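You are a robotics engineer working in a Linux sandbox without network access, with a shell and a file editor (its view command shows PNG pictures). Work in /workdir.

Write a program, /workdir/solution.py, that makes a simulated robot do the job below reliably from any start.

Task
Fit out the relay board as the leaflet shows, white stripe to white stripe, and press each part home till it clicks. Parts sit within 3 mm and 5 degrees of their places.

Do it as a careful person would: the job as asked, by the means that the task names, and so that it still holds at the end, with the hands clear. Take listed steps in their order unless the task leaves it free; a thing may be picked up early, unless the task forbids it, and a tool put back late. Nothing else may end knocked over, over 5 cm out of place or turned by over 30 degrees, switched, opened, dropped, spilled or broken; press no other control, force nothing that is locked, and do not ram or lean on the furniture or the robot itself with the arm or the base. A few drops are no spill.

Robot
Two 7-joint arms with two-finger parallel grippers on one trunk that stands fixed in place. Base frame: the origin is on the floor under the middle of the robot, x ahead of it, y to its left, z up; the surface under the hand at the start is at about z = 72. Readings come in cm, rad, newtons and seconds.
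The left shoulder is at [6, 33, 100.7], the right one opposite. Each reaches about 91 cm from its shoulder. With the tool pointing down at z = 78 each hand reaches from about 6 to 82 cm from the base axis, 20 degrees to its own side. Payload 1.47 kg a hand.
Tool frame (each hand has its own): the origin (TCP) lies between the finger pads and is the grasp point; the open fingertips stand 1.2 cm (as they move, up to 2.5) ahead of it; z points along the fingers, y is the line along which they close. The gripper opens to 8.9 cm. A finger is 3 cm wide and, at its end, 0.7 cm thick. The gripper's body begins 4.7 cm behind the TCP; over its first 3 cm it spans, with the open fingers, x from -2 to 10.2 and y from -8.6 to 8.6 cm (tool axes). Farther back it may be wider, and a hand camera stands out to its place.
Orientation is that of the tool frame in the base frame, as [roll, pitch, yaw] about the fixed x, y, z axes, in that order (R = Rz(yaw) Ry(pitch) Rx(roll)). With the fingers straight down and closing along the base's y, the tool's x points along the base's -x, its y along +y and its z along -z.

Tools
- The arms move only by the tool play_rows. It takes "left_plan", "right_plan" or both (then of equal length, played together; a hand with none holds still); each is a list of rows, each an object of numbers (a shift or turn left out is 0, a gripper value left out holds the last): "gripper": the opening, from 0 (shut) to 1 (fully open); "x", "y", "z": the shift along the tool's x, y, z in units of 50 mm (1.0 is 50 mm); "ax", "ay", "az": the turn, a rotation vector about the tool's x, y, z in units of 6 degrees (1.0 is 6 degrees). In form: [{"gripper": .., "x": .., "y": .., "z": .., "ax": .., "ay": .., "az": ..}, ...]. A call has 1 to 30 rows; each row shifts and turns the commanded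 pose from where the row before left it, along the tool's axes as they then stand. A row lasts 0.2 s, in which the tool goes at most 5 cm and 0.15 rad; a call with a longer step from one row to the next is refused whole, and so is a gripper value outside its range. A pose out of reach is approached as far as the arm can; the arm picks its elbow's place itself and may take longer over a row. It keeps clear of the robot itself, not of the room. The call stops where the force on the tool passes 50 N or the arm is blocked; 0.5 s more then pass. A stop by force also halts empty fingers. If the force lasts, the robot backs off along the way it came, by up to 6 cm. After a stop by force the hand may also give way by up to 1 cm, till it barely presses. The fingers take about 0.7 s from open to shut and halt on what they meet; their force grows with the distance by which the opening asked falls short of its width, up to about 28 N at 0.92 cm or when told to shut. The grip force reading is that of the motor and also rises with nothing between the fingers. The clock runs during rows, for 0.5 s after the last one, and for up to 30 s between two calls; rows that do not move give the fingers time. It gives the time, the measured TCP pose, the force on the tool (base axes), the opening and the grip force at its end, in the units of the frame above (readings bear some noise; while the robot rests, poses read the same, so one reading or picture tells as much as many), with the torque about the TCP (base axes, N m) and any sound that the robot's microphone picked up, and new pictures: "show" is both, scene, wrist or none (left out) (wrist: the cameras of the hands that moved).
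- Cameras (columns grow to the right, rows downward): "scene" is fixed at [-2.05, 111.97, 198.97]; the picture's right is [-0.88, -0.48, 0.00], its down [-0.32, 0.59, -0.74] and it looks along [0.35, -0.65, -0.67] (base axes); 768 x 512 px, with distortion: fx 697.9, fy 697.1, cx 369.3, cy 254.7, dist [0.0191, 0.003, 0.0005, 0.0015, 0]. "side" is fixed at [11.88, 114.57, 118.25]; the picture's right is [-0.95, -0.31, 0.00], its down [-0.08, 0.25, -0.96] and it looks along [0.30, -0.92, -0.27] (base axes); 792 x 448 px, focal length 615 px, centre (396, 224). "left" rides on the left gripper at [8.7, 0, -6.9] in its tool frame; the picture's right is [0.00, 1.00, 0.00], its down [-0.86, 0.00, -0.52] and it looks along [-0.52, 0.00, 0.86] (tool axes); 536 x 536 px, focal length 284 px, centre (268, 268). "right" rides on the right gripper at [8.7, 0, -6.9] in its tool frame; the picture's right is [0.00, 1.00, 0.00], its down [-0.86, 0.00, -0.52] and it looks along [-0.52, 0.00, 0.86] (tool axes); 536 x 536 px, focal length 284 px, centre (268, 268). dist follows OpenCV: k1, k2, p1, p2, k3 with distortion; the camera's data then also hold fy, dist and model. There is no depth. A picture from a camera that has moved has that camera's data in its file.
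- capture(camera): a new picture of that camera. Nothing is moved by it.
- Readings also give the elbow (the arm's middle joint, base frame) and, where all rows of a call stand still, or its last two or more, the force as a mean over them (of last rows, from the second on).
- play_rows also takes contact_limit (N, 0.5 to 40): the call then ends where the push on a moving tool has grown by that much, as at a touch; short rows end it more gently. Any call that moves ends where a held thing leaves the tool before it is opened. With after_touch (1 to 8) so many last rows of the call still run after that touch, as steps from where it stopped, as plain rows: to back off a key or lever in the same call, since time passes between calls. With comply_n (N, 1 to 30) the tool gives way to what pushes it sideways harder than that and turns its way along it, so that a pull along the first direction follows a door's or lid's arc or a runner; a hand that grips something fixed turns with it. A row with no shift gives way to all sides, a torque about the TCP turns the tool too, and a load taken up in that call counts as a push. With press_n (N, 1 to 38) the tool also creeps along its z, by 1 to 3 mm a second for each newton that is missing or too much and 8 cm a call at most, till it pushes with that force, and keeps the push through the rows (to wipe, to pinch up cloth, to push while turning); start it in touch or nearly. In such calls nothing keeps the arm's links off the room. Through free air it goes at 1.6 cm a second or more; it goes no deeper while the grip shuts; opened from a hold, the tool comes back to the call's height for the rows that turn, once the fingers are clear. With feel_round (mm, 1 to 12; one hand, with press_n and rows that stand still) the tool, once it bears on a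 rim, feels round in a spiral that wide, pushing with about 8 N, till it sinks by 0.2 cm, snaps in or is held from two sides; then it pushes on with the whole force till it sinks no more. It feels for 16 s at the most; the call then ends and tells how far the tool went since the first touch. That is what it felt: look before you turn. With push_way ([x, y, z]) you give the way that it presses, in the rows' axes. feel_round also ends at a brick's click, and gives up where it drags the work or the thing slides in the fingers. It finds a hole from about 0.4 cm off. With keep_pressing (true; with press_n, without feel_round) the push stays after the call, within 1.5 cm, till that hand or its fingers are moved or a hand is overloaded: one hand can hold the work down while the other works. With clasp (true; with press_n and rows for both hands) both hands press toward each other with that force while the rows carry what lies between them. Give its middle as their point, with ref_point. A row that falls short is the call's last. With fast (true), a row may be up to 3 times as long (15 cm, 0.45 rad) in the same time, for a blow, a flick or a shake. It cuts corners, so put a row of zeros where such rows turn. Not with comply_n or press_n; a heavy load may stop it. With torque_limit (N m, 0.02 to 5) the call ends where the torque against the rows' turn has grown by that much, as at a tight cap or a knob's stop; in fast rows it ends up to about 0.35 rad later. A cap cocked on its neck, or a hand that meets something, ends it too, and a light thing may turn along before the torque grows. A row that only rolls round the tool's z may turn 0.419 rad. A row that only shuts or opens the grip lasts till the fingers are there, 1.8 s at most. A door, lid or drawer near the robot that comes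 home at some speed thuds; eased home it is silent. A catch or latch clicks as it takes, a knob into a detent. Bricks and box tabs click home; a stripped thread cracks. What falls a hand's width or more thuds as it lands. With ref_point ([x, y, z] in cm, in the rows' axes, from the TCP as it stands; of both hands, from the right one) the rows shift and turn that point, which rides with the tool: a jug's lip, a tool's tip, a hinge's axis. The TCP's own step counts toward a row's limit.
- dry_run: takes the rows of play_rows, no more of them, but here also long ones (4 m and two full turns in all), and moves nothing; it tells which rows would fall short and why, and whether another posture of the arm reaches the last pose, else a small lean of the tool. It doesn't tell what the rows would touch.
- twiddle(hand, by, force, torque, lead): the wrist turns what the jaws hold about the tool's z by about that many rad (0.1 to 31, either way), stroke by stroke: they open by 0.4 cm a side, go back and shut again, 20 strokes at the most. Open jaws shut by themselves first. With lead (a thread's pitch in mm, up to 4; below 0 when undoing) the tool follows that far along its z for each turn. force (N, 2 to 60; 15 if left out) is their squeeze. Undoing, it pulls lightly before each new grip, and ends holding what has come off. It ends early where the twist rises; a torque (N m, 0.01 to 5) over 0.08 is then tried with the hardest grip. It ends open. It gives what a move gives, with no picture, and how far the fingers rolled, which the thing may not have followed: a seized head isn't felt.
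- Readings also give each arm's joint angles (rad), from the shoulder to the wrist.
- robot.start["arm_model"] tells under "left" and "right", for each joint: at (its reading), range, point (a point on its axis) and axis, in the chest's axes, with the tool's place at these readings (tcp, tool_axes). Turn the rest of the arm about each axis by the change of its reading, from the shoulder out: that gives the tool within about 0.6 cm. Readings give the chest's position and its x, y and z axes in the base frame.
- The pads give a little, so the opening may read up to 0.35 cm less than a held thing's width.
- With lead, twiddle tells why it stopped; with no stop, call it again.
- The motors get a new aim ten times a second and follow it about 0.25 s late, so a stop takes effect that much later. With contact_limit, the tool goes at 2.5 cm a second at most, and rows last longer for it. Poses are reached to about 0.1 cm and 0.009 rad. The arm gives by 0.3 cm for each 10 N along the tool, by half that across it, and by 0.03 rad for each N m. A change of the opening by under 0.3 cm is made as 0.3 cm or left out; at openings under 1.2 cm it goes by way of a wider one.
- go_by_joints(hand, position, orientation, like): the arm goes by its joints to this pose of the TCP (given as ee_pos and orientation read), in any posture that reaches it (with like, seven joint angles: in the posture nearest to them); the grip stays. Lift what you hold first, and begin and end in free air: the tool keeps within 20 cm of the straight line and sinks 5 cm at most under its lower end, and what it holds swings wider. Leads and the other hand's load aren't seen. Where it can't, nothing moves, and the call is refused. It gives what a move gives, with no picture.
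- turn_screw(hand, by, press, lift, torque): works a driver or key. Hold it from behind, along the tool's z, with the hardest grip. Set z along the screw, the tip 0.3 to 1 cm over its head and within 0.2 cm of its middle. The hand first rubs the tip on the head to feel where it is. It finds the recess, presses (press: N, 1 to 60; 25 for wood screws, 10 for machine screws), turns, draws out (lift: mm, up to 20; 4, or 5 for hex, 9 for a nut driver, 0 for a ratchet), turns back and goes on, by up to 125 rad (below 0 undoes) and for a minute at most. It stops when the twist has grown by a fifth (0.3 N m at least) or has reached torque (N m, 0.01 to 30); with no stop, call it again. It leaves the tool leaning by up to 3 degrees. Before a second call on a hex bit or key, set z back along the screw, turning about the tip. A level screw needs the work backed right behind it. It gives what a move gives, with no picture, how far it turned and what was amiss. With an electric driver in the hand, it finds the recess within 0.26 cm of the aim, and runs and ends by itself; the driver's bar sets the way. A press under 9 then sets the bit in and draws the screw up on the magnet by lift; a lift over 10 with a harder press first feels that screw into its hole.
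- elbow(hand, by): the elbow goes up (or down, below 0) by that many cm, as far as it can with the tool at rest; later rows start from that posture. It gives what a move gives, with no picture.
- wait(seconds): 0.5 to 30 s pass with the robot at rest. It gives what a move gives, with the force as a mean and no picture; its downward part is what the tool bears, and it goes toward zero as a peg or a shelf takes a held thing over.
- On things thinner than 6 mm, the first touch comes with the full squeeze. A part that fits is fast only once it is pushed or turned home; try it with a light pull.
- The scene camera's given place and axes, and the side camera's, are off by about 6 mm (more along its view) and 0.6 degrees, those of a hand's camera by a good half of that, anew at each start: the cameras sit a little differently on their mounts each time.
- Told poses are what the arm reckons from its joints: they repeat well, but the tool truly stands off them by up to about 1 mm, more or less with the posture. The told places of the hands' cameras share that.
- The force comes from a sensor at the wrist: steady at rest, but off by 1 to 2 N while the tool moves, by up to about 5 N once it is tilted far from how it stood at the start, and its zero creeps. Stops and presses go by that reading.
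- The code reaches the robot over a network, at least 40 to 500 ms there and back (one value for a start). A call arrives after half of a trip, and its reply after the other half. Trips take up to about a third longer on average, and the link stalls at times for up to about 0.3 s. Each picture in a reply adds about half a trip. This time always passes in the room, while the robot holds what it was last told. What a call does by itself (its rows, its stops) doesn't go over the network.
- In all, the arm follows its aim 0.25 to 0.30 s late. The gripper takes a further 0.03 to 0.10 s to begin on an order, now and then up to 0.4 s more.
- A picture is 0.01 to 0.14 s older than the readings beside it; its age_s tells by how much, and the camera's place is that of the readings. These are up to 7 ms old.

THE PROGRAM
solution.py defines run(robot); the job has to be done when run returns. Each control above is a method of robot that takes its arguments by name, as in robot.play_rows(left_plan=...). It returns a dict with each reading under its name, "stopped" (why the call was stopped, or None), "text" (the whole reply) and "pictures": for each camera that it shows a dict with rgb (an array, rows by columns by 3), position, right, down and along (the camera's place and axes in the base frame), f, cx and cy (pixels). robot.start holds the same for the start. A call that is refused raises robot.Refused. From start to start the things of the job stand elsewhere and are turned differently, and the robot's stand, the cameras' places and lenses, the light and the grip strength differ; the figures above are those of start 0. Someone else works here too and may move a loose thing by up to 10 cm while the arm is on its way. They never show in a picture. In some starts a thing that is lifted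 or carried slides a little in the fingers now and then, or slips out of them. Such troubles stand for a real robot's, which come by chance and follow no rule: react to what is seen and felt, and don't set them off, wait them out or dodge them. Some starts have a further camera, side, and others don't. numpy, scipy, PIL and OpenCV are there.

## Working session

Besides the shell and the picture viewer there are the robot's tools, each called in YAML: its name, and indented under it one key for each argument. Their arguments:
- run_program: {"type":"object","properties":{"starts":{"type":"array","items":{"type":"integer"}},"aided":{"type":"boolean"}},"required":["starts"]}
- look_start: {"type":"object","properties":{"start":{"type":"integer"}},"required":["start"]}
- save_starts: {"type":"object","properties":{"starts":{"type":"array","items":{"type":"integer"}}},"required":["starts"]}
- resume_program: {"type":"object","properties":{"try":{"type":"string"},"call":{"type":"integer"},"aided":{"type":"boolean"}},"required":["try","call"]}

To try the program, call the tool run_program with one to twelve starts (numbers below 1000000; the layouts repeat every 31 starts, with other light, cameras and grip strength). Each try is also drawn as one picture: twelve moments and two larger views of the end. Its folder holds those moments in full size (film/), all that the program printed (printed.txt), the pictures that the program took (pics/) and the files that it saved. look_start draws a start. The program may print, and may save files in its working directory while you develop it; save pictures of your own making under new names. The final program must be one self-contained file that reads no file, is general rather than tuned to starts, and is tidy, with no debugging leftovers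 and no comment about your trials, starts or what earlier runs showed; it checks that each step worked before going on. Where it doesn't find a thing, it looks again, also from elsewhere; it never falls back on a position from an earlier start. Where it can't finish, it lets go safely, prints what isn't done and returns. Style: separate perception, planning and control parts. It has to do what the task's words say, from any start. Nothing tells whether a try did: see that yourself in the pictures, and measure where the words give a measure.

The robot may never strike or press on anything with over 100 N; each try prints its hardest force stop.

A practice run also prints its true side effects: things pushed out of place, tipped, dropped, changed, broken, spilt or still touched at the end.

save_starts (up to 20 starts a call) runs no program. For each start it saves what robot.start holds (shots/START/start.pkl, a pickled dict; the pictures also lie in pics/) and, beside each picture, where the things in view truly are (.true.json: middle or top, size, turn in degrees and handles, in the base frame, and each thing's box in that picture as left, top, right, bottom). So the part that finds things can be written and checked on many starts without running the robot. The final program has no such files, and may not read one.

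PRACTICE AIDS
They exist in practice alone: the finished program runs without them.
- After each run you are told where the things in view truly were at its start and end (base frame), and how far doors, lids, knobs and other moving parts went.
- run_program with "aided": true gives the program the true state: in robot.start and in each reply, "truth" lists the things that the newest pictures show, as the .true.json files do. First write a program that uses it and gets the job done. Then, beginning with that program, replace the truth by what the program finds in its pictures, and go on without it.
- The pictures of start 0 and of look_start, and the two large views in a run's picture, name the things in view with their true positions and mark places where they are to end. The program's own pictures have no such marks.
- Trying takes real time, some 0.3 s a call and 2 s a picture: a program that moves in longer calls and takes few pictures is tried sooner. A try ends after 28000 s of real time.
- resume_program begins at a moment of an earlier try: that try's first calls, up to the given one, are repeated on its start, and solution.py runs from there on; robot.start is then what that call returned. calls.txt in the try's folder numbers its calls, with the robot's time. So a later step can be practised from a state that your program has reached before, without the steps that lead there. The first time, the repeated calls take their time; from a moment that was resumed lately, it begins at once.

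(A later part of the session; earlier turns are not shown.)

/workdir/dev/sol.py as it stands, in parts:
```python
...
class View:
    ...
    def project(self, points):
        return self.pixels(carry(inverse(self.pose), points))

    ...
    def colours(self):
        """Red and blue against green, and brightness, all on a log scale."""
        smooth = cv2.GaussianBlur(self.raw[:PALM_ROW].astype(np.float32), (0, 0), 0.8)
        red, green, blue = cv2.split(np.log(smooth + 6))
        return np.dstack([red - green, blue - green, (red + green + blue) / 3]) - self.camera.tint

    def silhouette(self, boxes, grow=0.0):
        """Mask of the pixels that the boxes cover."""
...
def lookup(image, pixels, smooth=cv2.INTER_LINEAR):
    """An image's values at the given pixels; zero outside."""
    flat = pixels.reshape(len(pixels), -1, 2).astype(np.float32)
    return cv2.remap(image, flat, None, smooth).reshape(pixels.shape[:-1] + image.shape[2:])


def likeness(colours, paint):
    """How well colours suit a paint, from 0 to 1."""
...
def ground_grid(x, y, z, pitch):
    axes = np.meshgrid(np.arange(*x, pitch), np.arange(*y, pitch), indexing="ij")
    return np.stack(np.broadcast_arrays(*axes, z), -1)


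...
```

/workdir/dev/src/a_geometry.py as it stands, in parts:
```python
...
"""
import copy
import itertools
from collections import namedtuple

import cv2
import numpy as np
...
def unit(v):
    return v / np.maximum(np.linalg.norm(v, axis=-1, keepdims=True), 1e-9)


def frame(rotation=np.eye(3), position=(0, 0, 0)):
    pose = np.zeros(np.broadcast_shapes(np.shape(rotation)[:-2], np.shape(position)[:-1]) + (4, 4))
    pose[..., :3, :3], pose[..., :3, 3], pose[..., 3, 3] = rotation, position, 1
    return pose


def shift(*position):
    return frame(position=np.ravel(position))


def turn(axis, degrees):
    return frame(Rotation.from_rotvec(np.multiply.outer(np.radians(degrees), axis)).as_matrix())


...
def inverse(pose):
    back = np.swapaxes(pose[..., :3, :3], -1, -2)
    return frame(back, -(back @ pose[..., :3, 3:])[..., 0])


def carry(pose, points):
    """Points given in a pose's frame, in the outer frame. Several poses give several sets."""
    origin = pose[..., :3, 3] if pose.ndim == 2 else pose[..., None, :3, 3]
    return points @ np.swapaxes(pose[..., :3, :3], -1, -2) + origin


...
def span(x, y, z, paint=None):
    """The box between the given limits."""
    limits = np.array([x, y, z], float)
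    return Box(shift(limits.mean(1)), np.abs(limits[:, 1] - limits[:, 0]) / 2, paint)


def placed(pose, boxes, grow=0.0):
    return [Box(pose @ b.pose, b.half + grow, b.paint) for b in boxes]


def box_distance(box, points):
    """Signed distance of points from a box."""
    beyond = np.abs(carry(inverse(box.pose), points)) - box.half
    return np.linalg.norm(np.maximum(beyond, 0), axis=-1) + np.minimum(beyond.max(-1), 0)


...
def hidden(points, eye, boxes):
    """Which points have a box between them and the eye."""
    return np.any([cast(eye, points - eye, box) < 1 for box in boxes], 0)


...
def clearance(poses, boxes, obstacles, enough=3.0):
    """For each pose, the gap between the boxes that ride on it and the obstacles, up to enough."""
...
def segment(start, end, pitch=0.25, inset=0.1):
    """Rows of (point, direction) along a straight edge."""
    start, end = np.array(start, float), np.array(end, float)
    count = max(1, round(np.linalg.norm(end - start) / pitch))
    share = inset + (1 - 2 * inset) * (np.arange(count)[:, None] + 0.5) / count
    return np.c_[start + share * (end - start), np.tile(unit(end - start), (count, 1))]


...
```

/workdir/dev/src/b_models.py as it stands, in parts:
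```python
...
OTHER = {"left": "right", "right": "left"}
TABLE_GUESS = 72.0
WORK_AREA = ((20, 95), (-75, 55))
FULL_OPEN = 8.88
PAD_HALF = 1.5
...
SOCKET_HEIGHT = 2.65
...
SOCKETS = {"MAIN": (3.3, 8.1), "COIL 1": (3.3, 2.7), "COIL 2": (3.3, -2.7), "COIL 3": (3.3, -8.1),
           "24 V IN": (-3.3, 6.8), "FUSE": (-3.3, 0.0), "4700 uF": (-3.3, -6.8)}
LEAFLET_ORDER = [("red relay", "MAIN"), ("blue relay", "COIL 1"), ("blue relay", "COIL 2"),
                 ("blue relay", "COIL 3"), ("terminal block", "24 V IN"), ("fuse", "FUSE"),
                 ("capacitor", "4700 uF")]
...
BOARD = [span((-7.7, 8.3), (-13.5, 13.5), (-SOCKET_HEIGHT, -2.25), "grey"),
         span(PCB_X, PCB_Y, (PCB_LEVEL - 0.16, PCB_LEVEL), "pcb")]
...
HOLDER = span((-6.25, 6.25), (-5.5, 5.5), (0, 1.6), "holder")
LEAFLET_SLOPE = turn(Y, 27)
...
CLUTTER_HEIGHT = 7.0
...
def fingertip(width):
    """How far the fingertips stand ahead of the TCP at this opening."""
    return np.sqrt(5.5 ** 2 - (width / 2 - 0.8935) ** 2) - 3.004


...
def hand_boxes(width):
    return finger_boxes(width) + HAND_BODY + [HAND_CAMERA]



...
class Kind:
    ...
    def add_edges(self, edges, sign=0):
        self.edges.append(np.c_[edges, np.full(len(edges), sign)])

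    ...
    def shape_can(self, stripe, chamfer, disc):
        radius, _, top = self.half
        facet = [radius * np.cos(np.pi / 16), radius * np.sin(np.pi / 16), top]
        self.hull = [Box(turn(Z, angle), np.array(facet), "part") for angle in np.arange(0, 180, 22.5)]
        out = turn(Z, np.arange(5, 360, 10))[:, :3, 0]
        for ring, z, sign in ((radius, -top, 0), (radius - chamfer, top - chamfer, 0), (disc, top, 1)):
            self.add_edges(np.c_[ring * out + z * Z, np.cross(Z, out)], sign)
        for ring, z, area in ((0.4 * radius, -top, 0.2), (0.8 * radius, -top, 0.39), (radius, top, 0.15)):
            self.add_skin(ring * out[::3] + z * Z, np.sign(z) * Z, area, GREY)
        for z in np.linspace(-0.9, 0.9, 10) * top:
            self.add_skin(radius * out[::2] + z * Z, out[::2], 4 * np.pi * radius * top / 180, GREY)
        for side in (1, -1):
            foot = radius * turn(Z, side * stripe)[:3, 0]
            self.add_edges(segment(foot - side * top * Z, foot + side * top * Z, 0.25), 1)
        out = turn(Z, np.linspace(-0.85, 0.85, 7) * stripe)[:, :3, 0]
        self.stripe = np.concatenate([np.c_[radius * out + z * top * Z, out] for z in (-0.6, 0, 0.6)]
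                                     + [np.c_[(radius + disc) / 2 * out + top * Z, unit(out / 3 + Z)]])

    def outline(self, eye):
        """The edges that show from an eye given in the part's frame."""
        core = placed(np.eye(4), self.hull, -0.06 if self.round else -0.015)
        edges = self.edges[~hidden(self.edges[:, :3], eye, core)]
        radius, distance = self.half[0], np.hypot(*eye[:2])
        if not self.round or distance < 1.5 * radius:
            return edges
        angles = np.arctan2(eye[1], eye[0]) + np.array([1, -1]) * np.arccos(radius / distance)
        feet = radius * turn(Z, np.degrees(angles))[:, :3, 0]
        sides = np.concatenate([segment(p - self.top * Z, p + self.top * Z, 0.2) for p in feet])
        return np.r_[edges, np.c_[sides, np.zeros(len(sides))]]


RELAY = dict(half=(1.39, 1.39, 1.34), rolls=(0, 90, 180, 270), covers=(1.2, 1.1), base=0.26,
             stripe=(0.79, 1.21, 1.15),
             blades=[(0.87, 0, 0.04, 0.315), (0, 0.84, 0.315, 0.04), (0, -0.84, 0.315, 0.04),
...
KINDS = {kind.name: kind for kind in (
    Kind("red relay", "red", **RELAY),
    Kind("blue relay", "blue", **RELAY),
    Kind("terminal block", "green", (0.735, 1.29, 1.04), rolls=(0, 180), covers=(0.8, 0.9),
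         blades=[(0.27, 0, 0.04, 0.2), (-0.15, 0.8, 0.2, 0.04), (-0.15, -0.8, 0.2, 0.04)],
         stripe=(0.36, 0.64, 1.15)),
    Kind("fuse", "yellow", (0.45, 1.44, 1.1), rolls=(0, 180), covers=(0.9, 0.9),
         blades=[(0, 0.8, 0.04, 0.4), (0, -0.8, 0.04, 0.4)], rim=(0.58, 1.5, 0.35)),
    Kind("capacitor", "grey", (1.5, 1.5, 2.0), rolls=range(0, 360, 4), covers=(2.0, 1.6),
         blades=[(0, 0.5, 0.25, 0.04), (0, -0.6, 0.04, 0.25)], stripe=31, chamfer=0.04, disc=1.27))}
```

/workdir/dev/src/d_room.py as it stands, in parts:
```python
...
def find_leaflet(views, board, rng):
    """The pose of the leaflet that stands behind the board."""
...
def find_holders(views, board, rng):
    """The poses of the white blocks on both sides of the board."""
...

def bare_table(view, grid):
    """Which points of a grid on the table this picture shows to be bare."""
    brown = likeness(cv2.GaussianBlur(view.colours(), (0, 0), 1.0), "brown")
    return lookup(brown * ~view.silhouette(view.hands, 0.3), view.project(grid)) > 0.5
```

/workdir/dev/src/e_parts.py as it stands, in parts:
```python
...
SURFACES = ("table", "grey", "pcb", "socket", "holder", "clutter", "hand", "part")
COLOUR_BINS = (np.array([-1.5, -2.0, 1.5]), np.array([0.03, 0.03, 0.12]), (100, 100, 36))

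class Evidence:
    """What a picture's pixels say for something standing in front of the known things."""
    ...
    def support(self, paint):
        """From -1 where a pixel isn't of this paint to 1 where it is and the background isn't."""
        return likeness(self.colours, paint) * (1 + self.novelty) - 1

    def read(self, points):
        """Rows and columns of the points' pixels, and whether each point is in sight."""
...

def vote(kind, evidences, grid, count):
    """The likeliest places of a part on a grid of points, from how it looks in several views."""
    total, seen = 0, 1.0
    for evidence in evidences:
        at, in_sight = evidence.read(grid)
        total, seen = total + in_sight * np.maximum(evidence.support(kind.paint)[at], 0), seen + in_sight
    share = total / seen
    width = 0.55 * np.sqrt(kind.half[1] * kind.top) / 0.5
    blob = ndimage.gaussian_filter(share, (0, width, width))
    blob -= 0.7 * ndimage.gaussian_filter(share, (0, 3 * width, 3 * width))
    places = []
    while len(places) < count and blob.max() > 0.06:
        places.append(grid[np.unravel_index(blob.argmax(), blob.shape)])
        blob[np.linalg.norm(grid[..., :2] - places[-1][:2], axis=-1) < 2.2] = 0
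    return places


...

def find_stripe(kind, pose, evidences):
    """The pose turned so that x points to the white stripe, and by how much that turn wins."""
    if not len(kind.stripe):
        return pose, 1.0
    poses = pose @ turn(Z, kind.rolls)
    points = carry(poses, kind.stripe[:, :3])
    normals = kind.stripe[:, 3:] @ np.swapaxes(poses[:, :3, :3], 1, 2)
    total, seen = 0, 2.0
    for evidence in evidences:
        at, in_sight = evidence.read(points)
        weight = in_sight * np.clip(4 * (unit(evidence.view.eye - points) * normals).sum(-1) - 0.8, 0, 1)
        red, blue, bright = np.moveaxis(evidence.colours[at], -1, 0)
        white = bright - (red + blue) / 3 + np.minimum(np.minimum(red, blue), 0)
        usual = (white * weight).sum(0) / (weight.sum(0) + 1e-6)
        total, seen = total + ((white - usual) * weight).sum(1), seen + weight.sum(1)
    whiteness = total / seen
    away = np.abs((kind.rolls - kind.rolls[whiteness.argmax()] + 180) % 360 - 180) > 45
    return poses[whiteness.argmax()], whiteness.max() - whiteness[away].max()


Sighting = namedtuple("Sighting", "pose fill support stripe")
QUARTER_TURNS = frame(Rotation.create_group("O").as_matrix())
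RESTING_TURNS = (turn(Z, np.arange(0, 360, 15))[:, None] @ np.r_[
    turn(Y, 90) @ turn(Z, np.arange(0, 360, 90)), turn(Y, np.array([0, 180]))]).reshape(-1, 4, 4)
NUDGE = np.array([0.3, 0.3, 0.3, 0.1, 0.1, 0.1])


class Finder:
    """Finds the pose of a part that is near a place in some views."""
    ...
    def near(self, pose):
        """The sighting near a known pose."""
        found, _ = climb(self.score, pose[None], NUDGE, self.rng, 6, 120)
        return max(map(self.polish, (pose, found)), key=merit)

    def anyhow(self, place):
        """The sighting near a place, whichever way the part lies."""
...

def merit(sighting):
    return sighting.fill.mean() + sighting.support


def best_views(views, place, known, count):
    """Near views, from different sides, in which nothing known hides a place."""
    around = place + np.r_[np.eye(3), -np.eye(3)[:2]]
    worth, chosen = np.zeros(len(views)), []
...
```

View /workdir/dev/a.png

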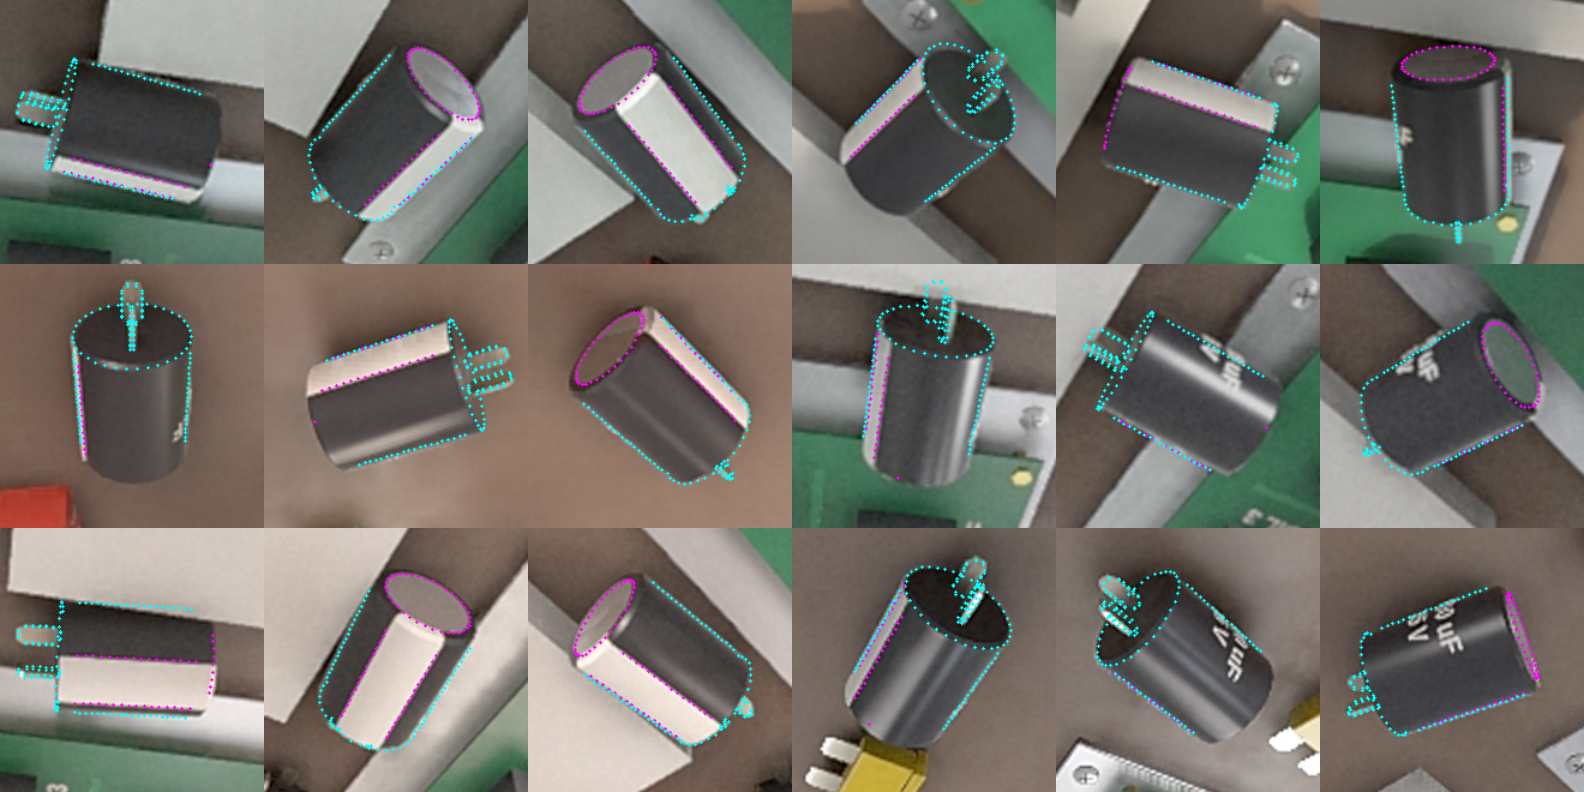

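```bash
cd /workdir/dev; python - <<'E'
s=open('src/b_models.py').read()
s=s.replace("stripe=31, chamfer=0.04, disc=1.27))","stripe=27, chamfer=0.06, disc=1.175))").replace("-0.06 if self.round","-0.1 if self.round")
s=s.replace('"grey", (1.5, 1.5, 2.0)','"grey", (1.49, 1.49, 1.99)')
s=s.replace("half=(1.39, 1.39, 1.34)","half=(1.38, 1.38, 1.34)").replace("base=0.26","base=0.25").replace("stripe=(0.79, 1.21, 1.15)","stripe=(0.72, 1.2, 1.2)")
s=s.replace("(0.735, 1.29, 1.04)","(0.725, 1.293, 1.045)").replace("stripe=(0.36, 0.64, 1.15)","stripe=(0.38, 0.64, 1.17)")
s=s.replace("(0.45, 1.44, 1.1)","(0.4, 1.44, 1.085)").replace("rim=(0.58, 1.5, 0.35)","rim=(0.595, 1.48, 0.38)")
s=s.replace('''            self.add_edges(segment(foot - side * top * Z, foot + side * top * Z, 0.25), 1)
''','''            ends = [foot - top * Z, foot + (top - 3 * chamfer) * Z, foot * disc / radius + top * Z]
            self.add_edges(segment(*ends[:2][::side], 0.25), 1)
            self.add_edges(segment(*[end + chamfer * Z for end in ends[1:][::side]], 0.1, 0.2), 1)
''')
open('src/b_models.py','w').write(s)
s=open('src/e_parts.py').read()
a=s.index('def find_stripe');b=s.index('Sighting = namedtuple')
s=s[:a]+'''def find_stripe(kind, pose, evidences):
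    """The pose turned so that x points to the white stripe, and by how much that turn wins."""
    if not len(kind.stripe):
        return pose, 1.0
    poses = pose @ turn(Z, kind.rolls)
    points = carry(poses, kind.stripe[:, :3])
    normals = kind.stripe[:, 3:] @ np.swapaxes(poses[:, :3, :3], 1, 2)
    whites, weights = [], []
    for evidence in evidences:
        at, in_sight = evidence.read(points)
        facing = (unit(evidence.view.eye - points) * normals).sum(-1)
        weight = in_sight * np.clip(4 * facing - 0.8, 0, 1)
        red, blue, bright = np.moveaxis(evidence.colours[at], -1, 0)
        white = bright - (red + blue) / 3 + np.minimum(np.minimum(red, blue), 0)
        whites.append(white - (white * weight).sum(0) / (weight.sum(0) + 1e-6))
        weights.append(weight)
    white, weight = np.hstack(whites), np.hstack(weights)
    total = weight.sum(1) + 2
    mean = (white * weight).sum(1) / total
    whiteness = mean - 0.6 * np.sqrt(((white - mean[:, None]) ** 2 * weight).sum(1) / total)
    best = whiteness.argmax()
    away = np.abs((kind.rolls - kind.rolls[best] + 180) % 360 - 180) > 45
    lead = whiteness[best] - whiteness[away].max()
    return (poses[best] if lead > PLAIN_STRIPE else pose), lead


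'''+s[b:]
s=s.replace('''COLOUR_BINS =''','''PLAIN_STRIPE = 0.15
COLOUR_BINS =''')
s=s.replace('''def merit(sighting):
    return sighting.fill.mean() + sighting.support
''','''def merit(sighting):
    return sighting.fill.mean() + sighting.support


def convincing(sighting):
    return sighting.support > 0.48 and sighting.fill.min() > 0.1 and sighting.fill.mean() > 0.3
''')
open('src/e_parts.py','w').write(s)
s=open('src/d_room.py').read()
a=s.index('def bare_table');s=s[:a].rstrip()+'\n'
open('src/d_room.py','w').write(s)
E
cat > src/f_scene.py <<'E'
# ======================================================================================
# Perception: what is known of the table and the things on it
# ======================================================================================


class Part:
    """A part that has been seen: loose on the table, held in a hand or seated."""

    def __init__(self, kind, pose):
        self.kind, self.pose, self.state = kind, pose, "loose"

    @property
    def place(self):
        return self.pose[:3, 3]

    @property
    def boxes(self):
        return placed(self.pose, self.kind.boxes)


class Room:
    """The board, the parts and all that the arms have to keep clear of."""

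    def __init__(self, wall, rng):
        self.wall, self.rng, self.table = wall, rng, TABLE_GUESS
        self.board, self.fixtures, self.clutter, self.parts = None, [], [], []
        self.unexplored = [span((66, 120), (-80, 80), (0, 100)), self.slab(10)]
        self.grid = ground_grid(*WORK_AREA, self.table, 0.5)
        self.bare = self.seen = np.zeros(self.grid.shape[:2])
        self.in_use = np.ones(self.grid.shape[:2], bool)

    def slab(self, height):
        return span((15, 130), (-100, 130), (0, self.table + height))

    def known(self, but=None):
        """Boxes of the things that pictures are expected to show."""
        parts = [part for part in self.parts if part is not but and part.state != "held"]
        return self.fixtures + [box for part in parts for box in part.boxes]

    def obstacles(self, but=None):
        wall = span((-60, 130), (self.wall - 30, self.wall), (0, 200))
        return self.known(but) + self.clutter + self.unexplored + [wall]

    def seat(self, kind, socket, board=None):
        """The pose of a part that sits in its socket."""
        return (self.board if board is None else board) @ shift(*SOCKETS[socket], kind.top)

    def set_board(self, board):
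        self.board, self.table = board, board[2, 3] - SOCKET_HEIGHT
        self.fixtures = placed(board, BOARD) + self.fixtures[len(BOARD):]
        if self.unexplored:
            behind = board @ shift(10, 0, -SOCKET_HEIGHT) @ LEAFLET_SLOPE
            self.unexplored = placed(behind, [span((0, 30), (-80, 80), (0, 32))]) + [self.slab(7)]

    def find_fixtures(self, views):
        leaflet = find_leaflet(views, self.board, self.rng)
        self.fixtures = placed(self.board, BOARD) + placed(leaflet, [LEAFLET])
        for holder in find_holders(views, self.board, self.rng):
            self.fixtures += placed(holder, [HOLDER])
        self.unexplored = []

    def map_table(self, views):
        """Notes where the table is bare; the wall is at its right end, and the rest is clutter."""
        for view in views:
            is_open = np.float32(~view.silhouette(view.hands + self.known(), 0.3))
            brown = likeness(cv2.GaussianBlur(view.colours(), (0, 0), 1.0), "brown")
            pixels = view.project(self.grid)
            self.seen = self.seen + (lookup(is_open, pixels) > 0.5)
            self.bare = self.bare + (lookup(brown * is_open, pixels) > 0.5)
        x, y = self.grid[..., 0], self.grid[..., 1]
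        length = 0.5 * ((self.bare > 0.5 * self.seen) & (x > 32) & (x < 75)).sum(0)
        ends = y[0][(y[0] < self.board[1, 3] - 20) & (length < 8)]
        self.wall = min(self.wall, ends.max(initial=y.min()))
        explained = y < self.wall + 1
        for box in self.fixtures:
            explained |= box_distance(box, self.grid + 0.1 * Z) < 2
            explained |= box_distance(box, self.grid + 8 * Z) < 0
        cluttered = ndimage.binary_opening((self.bare == 0) & ~explained, np.ones((11, 11)))
        self.in_use, self.clutter = ~ndimage.binary_dilation(cluttered, iterations=3), []
        self.in_use &= y > self.wall + 1
        for j in range(0, cluttered.shape[1], 5):
            strip = cluttered[:, j:j + 5].any(1) & (x[:, 0] > 32)
            for run, in ndimage.find_objects(ndimage.label(strip)[0]):
                self.clutter.append(span(x[[run.start, run.stop - 1], 0], y[0, j] + np.array([0, 2.5]),
                                         (0, self.table + CLUTTER_HEIGHT)))

    def loose(self, kind):
        return [part for part in self.parts if part.kind is kind and part.state == "loose"]

    def missing(self, kind):
        wanted = sum(name == kind.name for name, _ in LEAFLET_ORDER)
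        return wanted - sum(part.kind is kind for part in self.parts)

    def finder(self, kind, place, views, but=None):
        return Finder(kind, place, views, self.known(but), self.table, self.rng)

    def find_parts(self, views):
        """Adds the parts that the views show and that aren't yet listed."""
        for kind in filter(self.missing, KINDS.values()):
            evidences = [Evidence(view, self.known(), self.table) for view in views]
            grid = self.grid + np.multiply.outer(kind.half.min() + np.array([0.3, 1.6, 3]), Z)[:, None, None]
            doubtful = []
            for place in vote(kind, evidences, grid, self.in_use, self.missing(kind) + 4):
                chosen = best_views(views, place, self.known(), 3)
                if self.missing(kind) and len(chosen) > 1 and self.vacant(place):
                    sighting = self.finder(kind, place, chosen).anyhow(place)
                    if convincing(sighting) and sighting.support > 0.6:
                        self.add(kind, sighting.pose)
                    elif convincing(sighting):
                        doubtful.append(sighting)
            for sighting in sorted(doubtful, key=merit, reverse=True):
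                self.add(kind, sighting.pose)

    def vacant(self, place):
        return all(box_distance(box, place) > 0.3 for box in self.known())

    def add(self, kind, pose):
        if self.missing(kind) and self.vacant(pose[:3, 3]):
            self.parts.append(Part(kind, pose))

    def check_parts(self, views, parts, afresh=None):
        """Refits those of the loose parts that the views show, and strikes off any that is gone."""
        for part in [part for part in parts if part.state == "loose"]:
            chosen = best_views(views, part.place, self.known(part), 3)
            if len(chosen) > 1:
                finder = self.finder(part.kind, part.place, chosen, part)
                sighting = finder.near(part.pose)
                if part is afresh or not convincing(sighting):
                    sighting = max(sighting, finder.anyhow(part.place), key=merit)
                part.pose = sighting.pose
                if not convincing(sighting):
                    self.parts.remove(part)
E
python - <<'E'
s=open('/workdir/dev/src/e_parts.py').read()
s=s.replace("def vote(kind, evidences, grid, count):","def vote(kind, evidences, grid, allowed, count):")
s=s.replace("    places = []\n    while len(places)","    blob, places = blob * allowed, []\n    while len(places)")
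s=s.replace("[..., :2] - places[-1][:2], axis=-1) < 2.2]","[..., :2] - places[-1][:2], axis=-1) < 2.5]")
s=s.replace('''    total, seen = 0, 1.0
    for evidence in evidences:
        at, in_sight = evidence.read(grid)
        total, seen = total + in_sight * np.maximum(evidence.support(kind.paint)[at], 0), seen + in_sight
    share = total / seen
''','''    total, seen = 0, 1.0
    for evidence in evidences:
        at, in_sight = evidence.read(grid)
        total = total + in_sight * np.maximum(evidence.support(kind.paint)[at], 0)
        seen = seen + in_sight
    share = total / seen
''')
open('/workdir/dev/src/e_parts.py','w').write(s)
E
cat > src/g_arm.py <<'E'
# ======================================================================================
# Planning: the arms
# ======================================================================================

SHOULDER = np.array([6.0, 33.0, 0.0])
UPPER_ARM = np.array([5.25, 0, 29.3])
FOREARM = np.array([-7.75, 0, 34.25])
WRIST = np.array([-7.6, 0, 24.68])
LOWEST = np.array([-3.0, -1.9, -3.0, 0.55, -3.0, 0.12, -2.98])
HIGHEST = np.array([3.0, 1.9, 3.0, 2.85, 3.0, 2.7, 2.98])
SWIVELS = np.arange(-75, 76, 7.5)
# Balls that cover the left arm: the joint that each rides on, its middle there and its radius.
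BALLS = np.array([(1, 0, -8, 0, 6), (1, 0, -5, 9, 5.4), (1, 0, 0, 18, 5), (2, 0, 0, -6, 5),
                  (3, 0, 0, 0, 5.5), (3, 0, 8, 0, 5.6), (3, -4, 6, 6, 5), (3, -7.75, 1, 14, 5),
                  (4, 0, 0, -15, 4.8), (4, 0, -4, -8, 4.8), (4, 0, -7.5, 0, 4.8), (5, 0, 0, 0, 4.6),
                  (6, 0, 0, -10, 4.6), (6, 0, 0, -4, 4.6), (6, 0, 0, 2, 4.6)])
FLANGE = np.array([-1, -1, 1])


def zyz_angles(rotation, sign):
    first = np.arctan2(sign * rotation[..., 1, 2], sign * rotation[..., 0, 2])
    last = np.arctan2(sign * rotation[..., 2, 1], -sign * rotation[..., 2, 0])
    return np.stack([first, sign * np.arccos(np.clip(rotation[..., 2, 2], -1, 1)), last], -1)


def square_to(v, axis):
    return unit(v - (v * axis).sum(-1, keepdims=True) * axis)


class Arm:
    """The kinematics of one arm; the right one mirrors the left."""

    def __init__(self, side, chest):
        self.side = side
        self.shoulder = np.array(chest) + SHOULDER * [1, side, 1]
        self.signs = np.resize([-side, 1], 7)

    def links(self, joints):
        """Rotations and origins of the seven links."""
        angles, rotations, rotation = np.asarray(joints) * self.signs, [], np.eye(3)
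        for j in range(7):
            a, b = (0, 1) if j % 2 == 0 else (2, 0)
            step = np.tile(np.eye(3), angles.shape[:-1] + (1, 1))
            step[..., a, a] = step[..., b, b] = np.cos(angles[..., j])
            step[..., b, a], step[..., a, b] = np.sin(angles[..., j]), -np.sin(angles[..., j])
            rotation = rotation @ step
            rotations.append(rotation)
        shoulder = self.shoulder + 0 * angles[..., :3]
        elbow = shoulder + rotations[2] @ UPPER_ARM
        wrist = elbow + rotations[3] @ FOREARM
        return rotations, [shoulder, shoulder, shoulder + rotations[2] @ (UPPER_ARM * Z), elbow,
                           wrist, wrist, wrist + rotations[5] @ (WRIST - 15 * Z)]

    def tool(self, joints):
        rotations, origins = self.links(joints)
        return frame(rotations[6] * FLANGE, origins[5] + rotations[5] @ WRIST)

    def balls(self, joints):
        rotations, origins = self.links(joints)
        middles = BALLS[:, 1:4] * [1, self.side, 1]
        return np.stack([origins[j] + rotations[j] @ middle
                         for j, middle in zip(BALLS[:, 0].astype(int), middles)], -2)

    def solve(self, tools):
        """For each tool pose, a posture for every swivel and shoulder bend, and which are valid."""
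        tip, pointing = tools[:, None, :3, 3], tools[:, None, :3, 2]
        swivel = np.radians(SWIVELS)[:, None]
        upper, fore = np.linalg.norm(UPPER_ARM), np.linalg.norm(FOREARM)
        to_wrist = tip - WRIST[2] * pointing - self.shoulder + 0 * swivel
        offset = -square_to(to_wrist, pointing)
        for _ in range(30):
            length = np.linalg.norm(to_wrist - WRIST[0] * offset, axis=-1, keepdims=True)
            line = (to_wrist - WRIST[0] * offset) / length
            up = square_to(Z, line)
            out = np.cos(swivel) * up + np.sin(swivel) * self.side * np.cross(up, line)
            rise, fall = (np.arccos(np.clip((a * a + length ** 2 - b * b) / (2 * a * length), -1, 1))
                          for a, b in ((upper, fore), (fore, upper)))
            rise = rise + np.arctan2(UPPER_ARM[0], UPPER_ARM[2])
            fall = fall + np.arctan2(-FOREARM[0], FOREARM[2])
            fore_axis = np.cos(fall) * line - np.sin(fall) * out
            offset = unit(0.3 * offset - 0.7 * square_to(fore_axis, pointing))
        hinge = np.cross(out, line)
        upper_link, fore_link = (np.stack([np.cross(hinge, axis), hinge, axis], -1) for axis in
                                 (np.cos(rise) * line + np.sin(rise) * out, fore_axis))
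        wrist = zyz_angles(np.swapaxes(fore_link, -1, -2) @ (tools[:, None, :3, :3] * FLANGE), 1)
        joints = np.concatenate([np.dstack([zyz_angles(upper_link, sign), rise + fall, wrist])
                                 for sign in (1, -1)], 1) * self.signs
        valid = np.abs(self.tool(joints) - tools[:, None]).max((2, 3)) < 0.01
        return joints, valid & ((joints > LOWEST) & (joints < HIGHEST)).all(-1)
E
cat > src/h_plan.py <<'E'
# ======================================================================================
# Planning: postures, routes, grasps and hand-overs
# ======================================================================================

DOWN = frame(np.diag([-1.0, 1.0, -1.0]))
CAMERA_SEAT = np.array([8.7, 0, -6.9])
CAMERA_TILT = 31.1
JOINT_WEIGHTS = np.array([0.5, 1, 0.5, 1, 0.5, 0.5, 0.1])
APPROACH = 6.0
RELEASE = 0.55
TOUCHY = 0.12

# A goal is a tool pose with the posture to take there. A grasp is the tool's pose in a part's
# frame, with the part's width between the pads and the opening with which to come in.
Goal = namedtuple("Goal", "tool joints cost")
Grasp = namedtuple("Grasp", "pose width opening")
Insertion = namedtuple("Insertion", "cost hand roll lean")
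Pick = namedtuple("Pick", "hand grasp goal purpose")
Pass = namedtuple("Pass", "giving taking grasp")


def back_off(tool, distance):
    return tool @ frame(position=np.multiply.outer(distance, -Z))


def raised(tool, height):
    return frame(position=np.multiply.outer(height, Z)) @ tool


def slant(tools):
    """Degrees by which the fingers don't point straight down."""
    return np.degrees(np.arccos(np.clip(-tools[..., 2, 2], -1, 1)))


def grip_width(kind, closing):
    """A part's width along a direction of its frame."""
    return 2 * kind.half[0 if kind.round else np.abs(closing[:2]).argmax()]


def top_grasp(kind, roll, lean, cover):
    """The grasp from above, with the camera turned by roll from the stripe."""
    pose = shift(0, 0, kind.top - cover) @ turn(Z, roll + 180) @ turn(Y, 180 + lean)
    pose = pose @ turn(Z, 0 if np.allclose(pose[:3, 0] @ turn(Z, roll)[:3, 0], np.cos(np.radians(lean))) else 180)
    width = grip_width(kind, pose[:3, 1])
    spare = PAD_HALF * abs(np.sin(np.radians(lean)))
    return Grasp(back_off(pose, fingertip(width) + 0.6 * spare), width, width + 1.3)


def side_grasps(part):
    """Tool poses in a part's frame that pinch its sides, with their widths and costs.

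    Also tells which of them leave the top free for the other hand.
    """
    kind, rows = part.kind, []
    rolls = np.arange(0, 360, 10) if kind.round else np.add.outer((0, 90, 180, 270), (0, -5, 5, -10, 10))
    from_side = frame(np.c_[-Z, -Y, -X])
    edge = kind.covers[0] - kind.top
    lying = abs(part.pose[2, 2]) < 0.7
    for roll, lean in itertools.product(rolls.ravel(), [-5, 5, *range(-90, 91, 10)]):
        facing = turn(Z, roll) @ from_side @ turn(Y, lean)
        tilt = slant(part.pose @ facing)
        if tilt > (42 if lying else 72):
            continue
        width = grip_width(kind, facing[:3, 1])
        square = roll if kind.round else 90 * np.round(roll / 90)
        deep = 0.35 if kind.round else grip_width(kind, turn(Z, square)[:3, 0]) / 2
        faces = [carry(turn(Z, square), ground_grid((0.05 - deep, deep), (0.05 - kind.top, kind.top),
                                                    side * width / 2, 0.1)[..., [0, 2, 1]].reshape(-1, 3))
                 for side in (1, -1)]
        spare = 0.6 * deep * np.tan(np.radians(min(abs(lean), 45)))
        holds = [(0, 0)] + [(edge - spare, PAD_HALF), (spare - edge, -PAD_HALF)] * (abs(lean) <= 40)
        for along, aside in holds:
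            pivot = shift(0, 0, along) @ facing @ shift(aside, 0, 0)
            local = carry(inverse(pivot), np.array(faces))
            depths = np.arange(-1.0, (1.0 if kind.round else deep) + 0.1, 0.1)
            under = (np.abs(local[..., 0]) < PAD_HALF) & (local[..., 2] < depths[:, None, None])
            areas = 0.01 * under.sum(2).min(1)
            full = 2 * deep * kind.covers[0]
            for depth, area in zip(depths, areas):
                if area > min(0.6 * full, 0.9) * (1.5 if kind.round else 1):
                    cost = 2 * max(0, 1 - area / full) + (tilt / 35) ** 2 + (lean / 25) ** 2 * lying
                    cost += abs(roll - square) / 6 + kind.round * max(0, 0.9 - depth)
                    pose = back_off(pivot, fingertip(width) - depth)
                    rows += [(pose, width, cost, aside > 0), (pose @ turn(Z, 180), width, cost, False)]
    return [np.array(column) for column in zip(*rows)]


class Planner:
    """Chooses poses and postures that the arms reach and that keep clear of everything."""

    def __init__(self, room, hands):
        self.room, self.hands = room, hands

    def other(self, hand):
        return self.hands[OTHER[hand.name]]

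    def rest(self, hand):
        """Where a hand waits out of the other's way."""
        tool = shift(36, 33 * hand.arm.side, self.room.table + 26) @ DOWN
        return self.reach(hand, tool[None], alone=True)

    def arm_gap(self, hand, joints, other_joints=None):
        """For each posture, the gap between the arm and the room or the other arm."""
        balls, other = hand.arm.balls(joints), self.other(hand)
        boxes = [box for box in self.room.obstacles() if box.paint in (None, "clutter")]
        boxes = [box for box in boxes + [self.room.slab(5)] if box not in self.room.clutter]
        gaps = np.min([box_distance(box, balls) for box in boxes], 0)
        if other_joints is not None:
            between_arms = np.linalg.norm(balls[..., None, :] - other.arm.balls(other_joints), axis=-1)
            hand_gaps = [box_distance(b, balls) for b in placed(other.arm.tool(other_joints), other.boxes)]
            gaps = np.min([gaps, (between_arms - BALLS[:, 4]).min(-1) - 2, np.min(hand_gaps, 0) - 1], 0)
        return (gaps - BALLS[:, 4]).min(-1)

    def reach(self, hand, tools, other_joints=None, alone=False):
        """The best posture at the first tool pose from which the arm follows the rest, or None."""
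        joints, valid = hand.arm.solve(tools)
        valid = valid.all(0) & (np.abs(joints - joints[0]).max((0, 2)) < 0.9)
        valid &= [not hand.refused(posture) for posture in joints[0]]
        if not valid.any():
            return None
        joints, swivel = joints[:, valid], np.tile(SWIVELS, 2)[valid]
        if other_joints is None and not alone:
            other_joints = self.other(hand).joints
        gap = self.arm_gap(hand, joints, other_joints).min(0)
        strain = 4 * np.maximum(0, 0.95 - joints[..., 3]) + 4 * np.maximum(0, 0.5 - joints[..., 5])
        strain += 3 * np.maximum(0, np.abs(joints[..., [0, 2, 4, 6]]) - 2.6).sum(-1)
        cost = strain.max(0) + 0.3 * np.maximum(0, 4 - gap) + (swivel / 45) ** 2
        total = np.where(gap > 0.8, cost + 0.4 * np.abs(joints[0] - hand.joints) @ JOINT_WEIGHTS, np.inf)
        best = total.argmin()
        return Goal(tools[0], joints[0, best], cost[best]) if gap[best] > 0.8 else None

    def surroundings(self, hand):
        """What a travelling hand has to keep clear of."""
        other = self.other(hand)
        return self.room.obstacles() + [self.room.slab(3.2)] + placed(other.tool, other.boxes)

    def route(self, hand, goal):
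        """Postures through which the arm gets to a goal by its joints, or None."""
        obstacles, other = self.surroundings(hand), self.other(hand)
        other_balls = other.arm.balls(other.joints)

        def gaps(joints):
            tools = hand.arm.tool(joints)
            inside = carry(inverse(tools), other_balls)
            to_arm = np.min([box_distance(box, inside) - BALLS[:, 4] for box in hand.boxes], (0, 2))
            to_room = np.minimum(clearance(tools, hand.boxes, obstacles), to_arm - 1)
            return np.c_[to_room, self.arm_gap(hand, joints, other.joints)]

        needed = np.minimum(1.8, gaps(np.array([hand.joints, goal.joints])).min(0) - 0.15)

        @functools.cache
        def clear(i, j):
            steps = int(np.abs(stops[i] - stops[j]) @ [25, 40, 25, 30, 15, 20, 8]) + 3
            joints = np.linspace(stops[i], stops[j], min(steps, 90))
            path = hand.arm.tool(joints)[:, :3, 3]
            stray = np.linalg.norm(path - np.linspace(path[0], path[-1], len(path)), axis=1).max()
            if stray > 17 or path[:, 2].min() < path[[0, -1], 2].min() - 4:
                return False
            return not hand.refused(stops[j], stops[i]) and (gaps(joints) > needed).all()

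        stops = [hand.joints, goal.joints]
        if clear(0, 1):
            return stops[1:]
        for share in (0, 0.5, 1):
            joints = hand.joints + share * (goal.joints - hand.joints)
            tool = hand.arm.tool(joints)
            inward = unit((hand.arm.shoulder + 30 * X - tool[:3, 3]) * [1, 0.5, 0])
            moves = [back * inward + up * Z for back, up in ((0, 5), (6, 5), (4, 12), (14, 10), (24, 14))]
            for postures, valid in zip(*hand.arm.solve(frame(position=np.array(moves)) @ tool)):
                if valid.any():
                    postures = postures[valid]
                    cost = np.abs(postures - joints).sum(1)
                    cost += np.maximum(0, 3 - self.arm_gap(hand, postures, other.joints))
                    stops.append(postures[cost.argmin()])
        vias = range(2, len(stops))
        paths = [(0, i, 1) for i in vias] + [(0, *pair, 1) for pair in itertools.permutations(vias, 2)]
        paths.sort(key=lambda path: len(path) + np.abs(np.diff([stops[i] for i in path], axis=0)).sum())
        for path in paths:
            if all(clear(i, j) for i, j in zip(path, path[1:])):
                return [stops[i] for i in path[1:]]
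        return None

    def looks(self, hand, target, distance, yaw, earlier=()):
        """Goals from which the camera sees a place, the best first; yaw is the camera's side."""
        off_axis = np.radians(CAMERA_TILT - (12 if distance > 21 else 3))
        outward = unit((target - hand.arm.shoulder) * [1, 1, 0])
        options = list(itertools.product(range(-165, 181, 15), (0, 12, 24, 36, -12), (1, 1.25)))
        turned, lean, farther = np.array(options).T
        tools = turn(np.cross(outward, Z), lean) @ turn(Z, yaw + turned) @ DOWN
        rays = tools[:, :3, :3] @ [np.sin(off_axis), 0, -np.cos(off_axis)]
        eyes = target + distance * farther[:, None] * rays
        tools[:, :3, 3] = eyes - tools[:, :3, :3] @ CAMERA_SEAT
        cost = np.abs(turned) / 40 + np.abs(lean) / 18 + 4 * (farther - 1)
        for view in earlier:
            cost += 10 * np.maximum(0, 0.65 - np.linalg.norm(rays - unit(view.eye - target), axis=1))
        cost += 5 * hidden(eyes, target + Z, [b for b in self.room.fixtures] + [self.room.slab(-1)])
        free = clearance(tools, hand.boxes, self.surroundings(hand)) > 1.8
        for i in sorted(np.nonzero(free)[0], key=cost.__getitem__):
            goal = self.reach(hand, tools[[i]])
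            if goal and goal.cost < 3:
                yield goal

    def insertions(self, kind, socket):
        """The ways in which a hand can hold a part to press it into its socket, the best first."""
        seat, found = self.room.seat(kind, socket), []
        rolls = range(-105, 106, 15) if kind.round else (0, 90, 180, 270)
        for roll, lean in itertools.product(rolls, (0, 8, -8, 16, -16)):
            grasp = top_grasp(kind, roll, lean, kind.covers[1])
            tools = raised(seat @ grasp.pose, np.array([APPROACH, 2, -0.3]))
            boxes = hand_boxes(grasp.width + 2 * RELEASE)
            gap = clearance(tools, boxes, self.room.obstacles()).min()
            cost = abs(lean) / 12 + max(0, 1 - gap)
            cost += abs(roll) / 60 if kind.round else (grasp.width > 2 * kind.half[0]) * 0.5
            for hand in self.hands.values():
                goal = gap > 0.25 and self.reach(hand, tools, alone=True)
                if goal:
                    found.append(Insertion(cost + goal.cost, hand, roll, lean))
        return sorted(found, key=lambda insertion: insertion.cost)

    def passes(self, giver, kind, grasp, insertions):
        """Ways to pass on a part that the giver has in this grasp, the best first."""
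        taker, choices = self.other(giver), []
        sweep = back_off(grasp.pose, np.array([0, 2, 5]))
        giver_boxes = placed(grasp.pose, hand_boxes(grasp.width))
        giver_boxes += [b for tool in sweep for b in placed(tool, hand_boxes(grasp.width + 2 * RELEASE))]
        for insertion in [insertion for insertion in insertions if insertion.hand is taker][:25]:
            for less in (0, 0.12, 0.24, 0.36):
                taking = top_grasp(kind, insertion.roll, insertion.lean, kind.covers[1] - less)
                tools = back_off(taking.pose, np.array([0, 2, APPROACH]))
                gap = min(clearance(tools, hand_boxes(width), giver_boxes).min()
                          for width in (taking.width, taking.opening))
                if gap > 0.2:
                    choices.append((insertion.cost + 3 * less + 2 * max(0, 0.3 - gap), taking))
                    break
        side, options = giver.arm.side, []
        for (cost, taking), tip, swing, spin, (x, y, z) in itertools.product(
                choices, (25, 35, 45, 55, 65), (0, 25, -25), (0, 25, -25),
                ((45, 0, 10), (45, 0, 13), (51, 0, 13), (39, 0, 11), (45, 8, 12), (45, -8, 12))):
            part = turn(Z, swing) @ turn(X, -side * tip) @ turn(Z, -90 * side) @ DOWN @ inverse(grasp.pose)
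            part = frame(part[:3, :3], (x, y, self.room.table + z)) @ turn(Z, spin)
            slants = slant(part @ np.array([grasp.pose, taking.pose]))
            extra = ((slants / 45) ** 2).sum() + abs(swing) / 50 + (abs(x - 45) + abs(y) + z) / 20
            options.append((cost + extra, part, taking))
        options.sort(key=lambda option: option[0])
        obstacles = self.room.obstacles() + [self.room.slab(2)]
        for _, part, taking in options[:150]:
            giving = back_off(part @ grasp.pose, np.array([0, APPROACH]))
            coming = back_off(part @ taking.pose, np.array([APPROACH, 0]))
            if clearance(np.r_[giving, coming], hand_boxes(4.5), obstacles).min() > 1.5:
                give = self.reach(giver, giving, alone=True)
                take = give and give.cost < 1.5 and self.reach(taker, coming, give.joints)
                if take and take.cost < 1.5:
                    yield Pass(give, take, taking)

    def picks(self, part, insertions, may_shift=True):
        """Ways to pick a part up, the best first: to insert it, to pass it on, or to shift it."""
        kind, obstacles = part.kind, self.room.obstacles(part)
        for _, hand, roll, lean in insertions if part.pose[2, 2] > 0.9 else ():
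            grasp = top_grasp(kind, roll, lean, kind.covers[1])
            tools = back_off(part.pose @ grasp.pose, np.array([APPROACH, 2, 0]))
            goal = self.reach(hand, tools, alone=True)
            if goal and clearance(tools, hand_boxes(grasp.opening), obstacles).min() > TOUCHY:
                yield Pick(hand, grasp, goal, "insert")
        poses, widths, costs, passable = side_grasps(part)
        takers = {insertion.hand for insertion in insertions}
        givers = [hand for hand in self.hands.values() if self.other(hand) in takers]
        best = {hand: min([i.cost for i in insertions if i.hand is not hand], default=0) for hand in givers}
        for hand, grasp, goal in self.grasps(part, poses[passable], widths[passable], costs[passable], best):
            if next(self.passes(hand, kind, grasp, insertions), None):
                yield Pick(hand, grasp, goal, "pass")
        if may_shift:
            either = dict.fromkeys(self.hands.values(), 0)
            for hand, grasp, goal in self.grasps(part, poses, widths, costs, either):
                if next(self.set_downs(hand, part, grasp), None):
                    yield Pick(hand, grasp, goal, "shift")

    def grasps(self, part, poses, widths, costs, hands):
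        """Those of the grasps that one of the hands can make; hands maps each to an extra cost."""
        tools, obstacles, options = part.pose @ poses, self.room.obstacles(part), []
        for width in set(widths):
            rows = np.nonzero(widths == width)[0]
            rows = rows[clearance(tools[rows], hand_boxes(width), [self.room.slab(0)]) > 0.13]
            shut = clearance(tools[rows], hand_boxes(width), obstacles, 0.6)
            rows, shut = rows[shut > TOUCHY], shut[shut > TOUCHY]
            for spare in (0.6, 0.35, 0.22) if len(rows) else ():
                boxes = hand_boxes(width + 2 * spare)
                gap = np.min([shut] + [clearance(back_off(tools[rows], distance), boxes, obstacles, 0.6)
                                       for distance in (0, 2.5, APPROACH)], 0)
                cost = costs[rows] + 3 * (0.6 - spare) + 4 * (0.6 - gap)
                options += [(c + extra, i, hand, width + 2 * spare) for c, i, g in zip(cost, rows, gap)
                            if g > TOUCHY for hand, extra in hands.items()]
        options.sort(key=lambda option: option[0])
        tried, queue = set(), []
        for cost, i, hand, opening in options + [(np.inf, None, None, None)]:
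            while queue and queue[0][0] <= cost:
                yield heapq.heappop(queue)[2]
            key = hand and (hand.name, *np.round(poses[i, :3, :3], 2).ravel())
            if key and key not in tried:
                tried.add(key)
                goal = self.reach(hand, back_off(tools[i], np.array([APPROACH, 0])),
                                  self.rest(self.other(hand)).joints)
                if goal and self.clear_of_rest(hand, tools[i]):
                    found = hand, Grasp(poses[i], widths[i], opening), goal
                    heapq.heappush(queue, (cost + goal.cost, len(tried), found))

    def clear_of_rest(self, hand, tool):
        """Whether a hand at this pose, or above it, keeps clear of the other at rest."""
        resting = placed(self.rest(self.other(hand)).tool, hand_boxes(FULL_OPEN))
        return clearance(raised(tool, np.array([0, 8.0])), hand_boxes(FULL_OPEN), resting, 4.0).min() > 3.5

    def set_downs(self, hand, part, grasp):
        """Goals above bare table, with the tool pose that lays the part down there."""
        room, kind = self.room, part.kind
        facing = frame(hand.tool[:3, :3]) @ inverse(grasp.pose) if hand.load else part.pose
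        up = facing[2, :3] * ([1, 1, abs(facing[2, 2]) > 0.8] if kind.round else 1)
        if not kind.round or up[2]:
            up = np.sign(up) * (np.abs(up) == np.abs(up).max())
        flat = frame(Rotation.align_vectors(Z, unit(up))[0].as_matrix())
        heading = np.degrees(np.arctan2(-flat[1, 2], -flat[0, 2]))
        lowest = kind.half[0] if kind.round and not up[2] else -carry(flat, kind.corners)[:, 2].min()
        spots = ground_grid((34, 56), (-22, 23), room.table, 2.0).reshape(-1, 3)
        bare = ndimage.uniform_filter(np.float32(room.bare > 0.4 * room.seen), 9)
        cells = ((spots - room.grid[0, 0])[:, :2] / 0.5).astype(int)
        gap = np.min([box_distance(box, spots + Z) for box in room.obstacles(part)], 0)
        cost = np.maximum(0, 7 - gap) + np.linalg.norm(spots[:, :2] - [44, 0], axis=1) / 8
        cost += 5 * (1 - bare[cells[:, 0], cells[:, 1]])
        boxes = hand_boxes(grasp.width + 2 * RELEASE)
        for i, yaw in itertools.product(cost.argsort()[:8], (0, 45, -45, 90, -90, 135, -135, 180)):
            tool = shift(spots[i] + lowest * Z) @ turn(Z, yaw - heading) @ flat @ grasp.pose
            tool = raised(tool, max(0, 0.1 - clearance(tool[None], boxes, [room.slab(0)])[0]))
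            tools = raised(tool, np.array([APPROACH, 0]))
            if clearance(tools, boxes, room.obstacles(part)).min() > 0.5 and self.clear_of_rest(hand, tool):
                goal = self.reach(hand, tools, self.rest(self.other(hand)).joints)
                if goal and goal.cost < 1.5:
                    yield goal
E
python - <<'E'
s=open('/workdir/dev/src/a_geometry.py').read()
s=s.replace("import copy\nimport itertools\n","import copy\nimport functools\nimport heapq\nimport itertools\n")
open('/workdir/dev/src/a_geometry.py','w').write(s)
s=open('/workdir/dev/src/h_plan.py').read()
s=s.replace('''    pose = shift(0, 0, kind.top - cover) @ turn(Z, roll + 180) @ turn(Y, 180 + lean)
    pose = pose @ turn(Z, 0 if np.allclose(pose[:3, 0] @ turn(Z, roll)[:3, 0], np.cos(np.radians(lean))) else 180)
''','''    pose = shift(0, 0, kind.top - cover) @ turn(Z, roll) @ DOWN @ turn(Y, lean)
''')
s=s.replace("DOWN = frame(np.diag([-1.0, 1.0, -1.0]))","DOWN = frame(np.diag([1.0, -1.0, -1.0]))")
s=s.replace('''        boxes = [box for box in self.room.obstacles() if box.paint in (None, "clutter")]
        boxes = [box for box in boxes + [self.room.slab(5)] if box not in self.room.clutter]
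''','''        boxes = [box for box in self.room.obstacles() if box.pose[2, 3] + box.half[2] > self.room.table + 9]
        boxes.append(self.room.slab(4))
''')
open('/workdir/dev/src/h_plan.py','w').write(s)
E
grep -n "orientation" /workdir/start0/pics/000_left.json; cat /workdir/start0/pics/000_left.json | head -50; ls /workdir/runs/007_start0 /workdir/runs/007_start0/pics | head -30; df -h /workdir | tail -1
```

```text
{"position": [36.81, 8.73, 112.11], "right": [-0.0038, 1.0, 0.0013], "down": [0.856, 0.0025, 0.5171], "along": [0.5171, 0.0031, -0.856], "f": 284.1, "cx": 268.0, "cy": 268.0, "age_s": 0.013}/workdir/runs/007_start0:
calls.txt
film
film.png
log.pkl
pics
printed.txt
solution.py

/workdir/runs/007_start0/pics:
000_left.json
000_left.png
000_right.json
000_right.png
000_scene.json
000_scene.png
000_side.json
000_side.png
005_left.json
005_left.png
009_left.json
009_left.png
016_right.json
016_right.png
017_left.json
017_left.png
020_right.json
020_right.png
021_left.json
021_left.png
/dev/vda        252G  2.2G   79G   3% /
```

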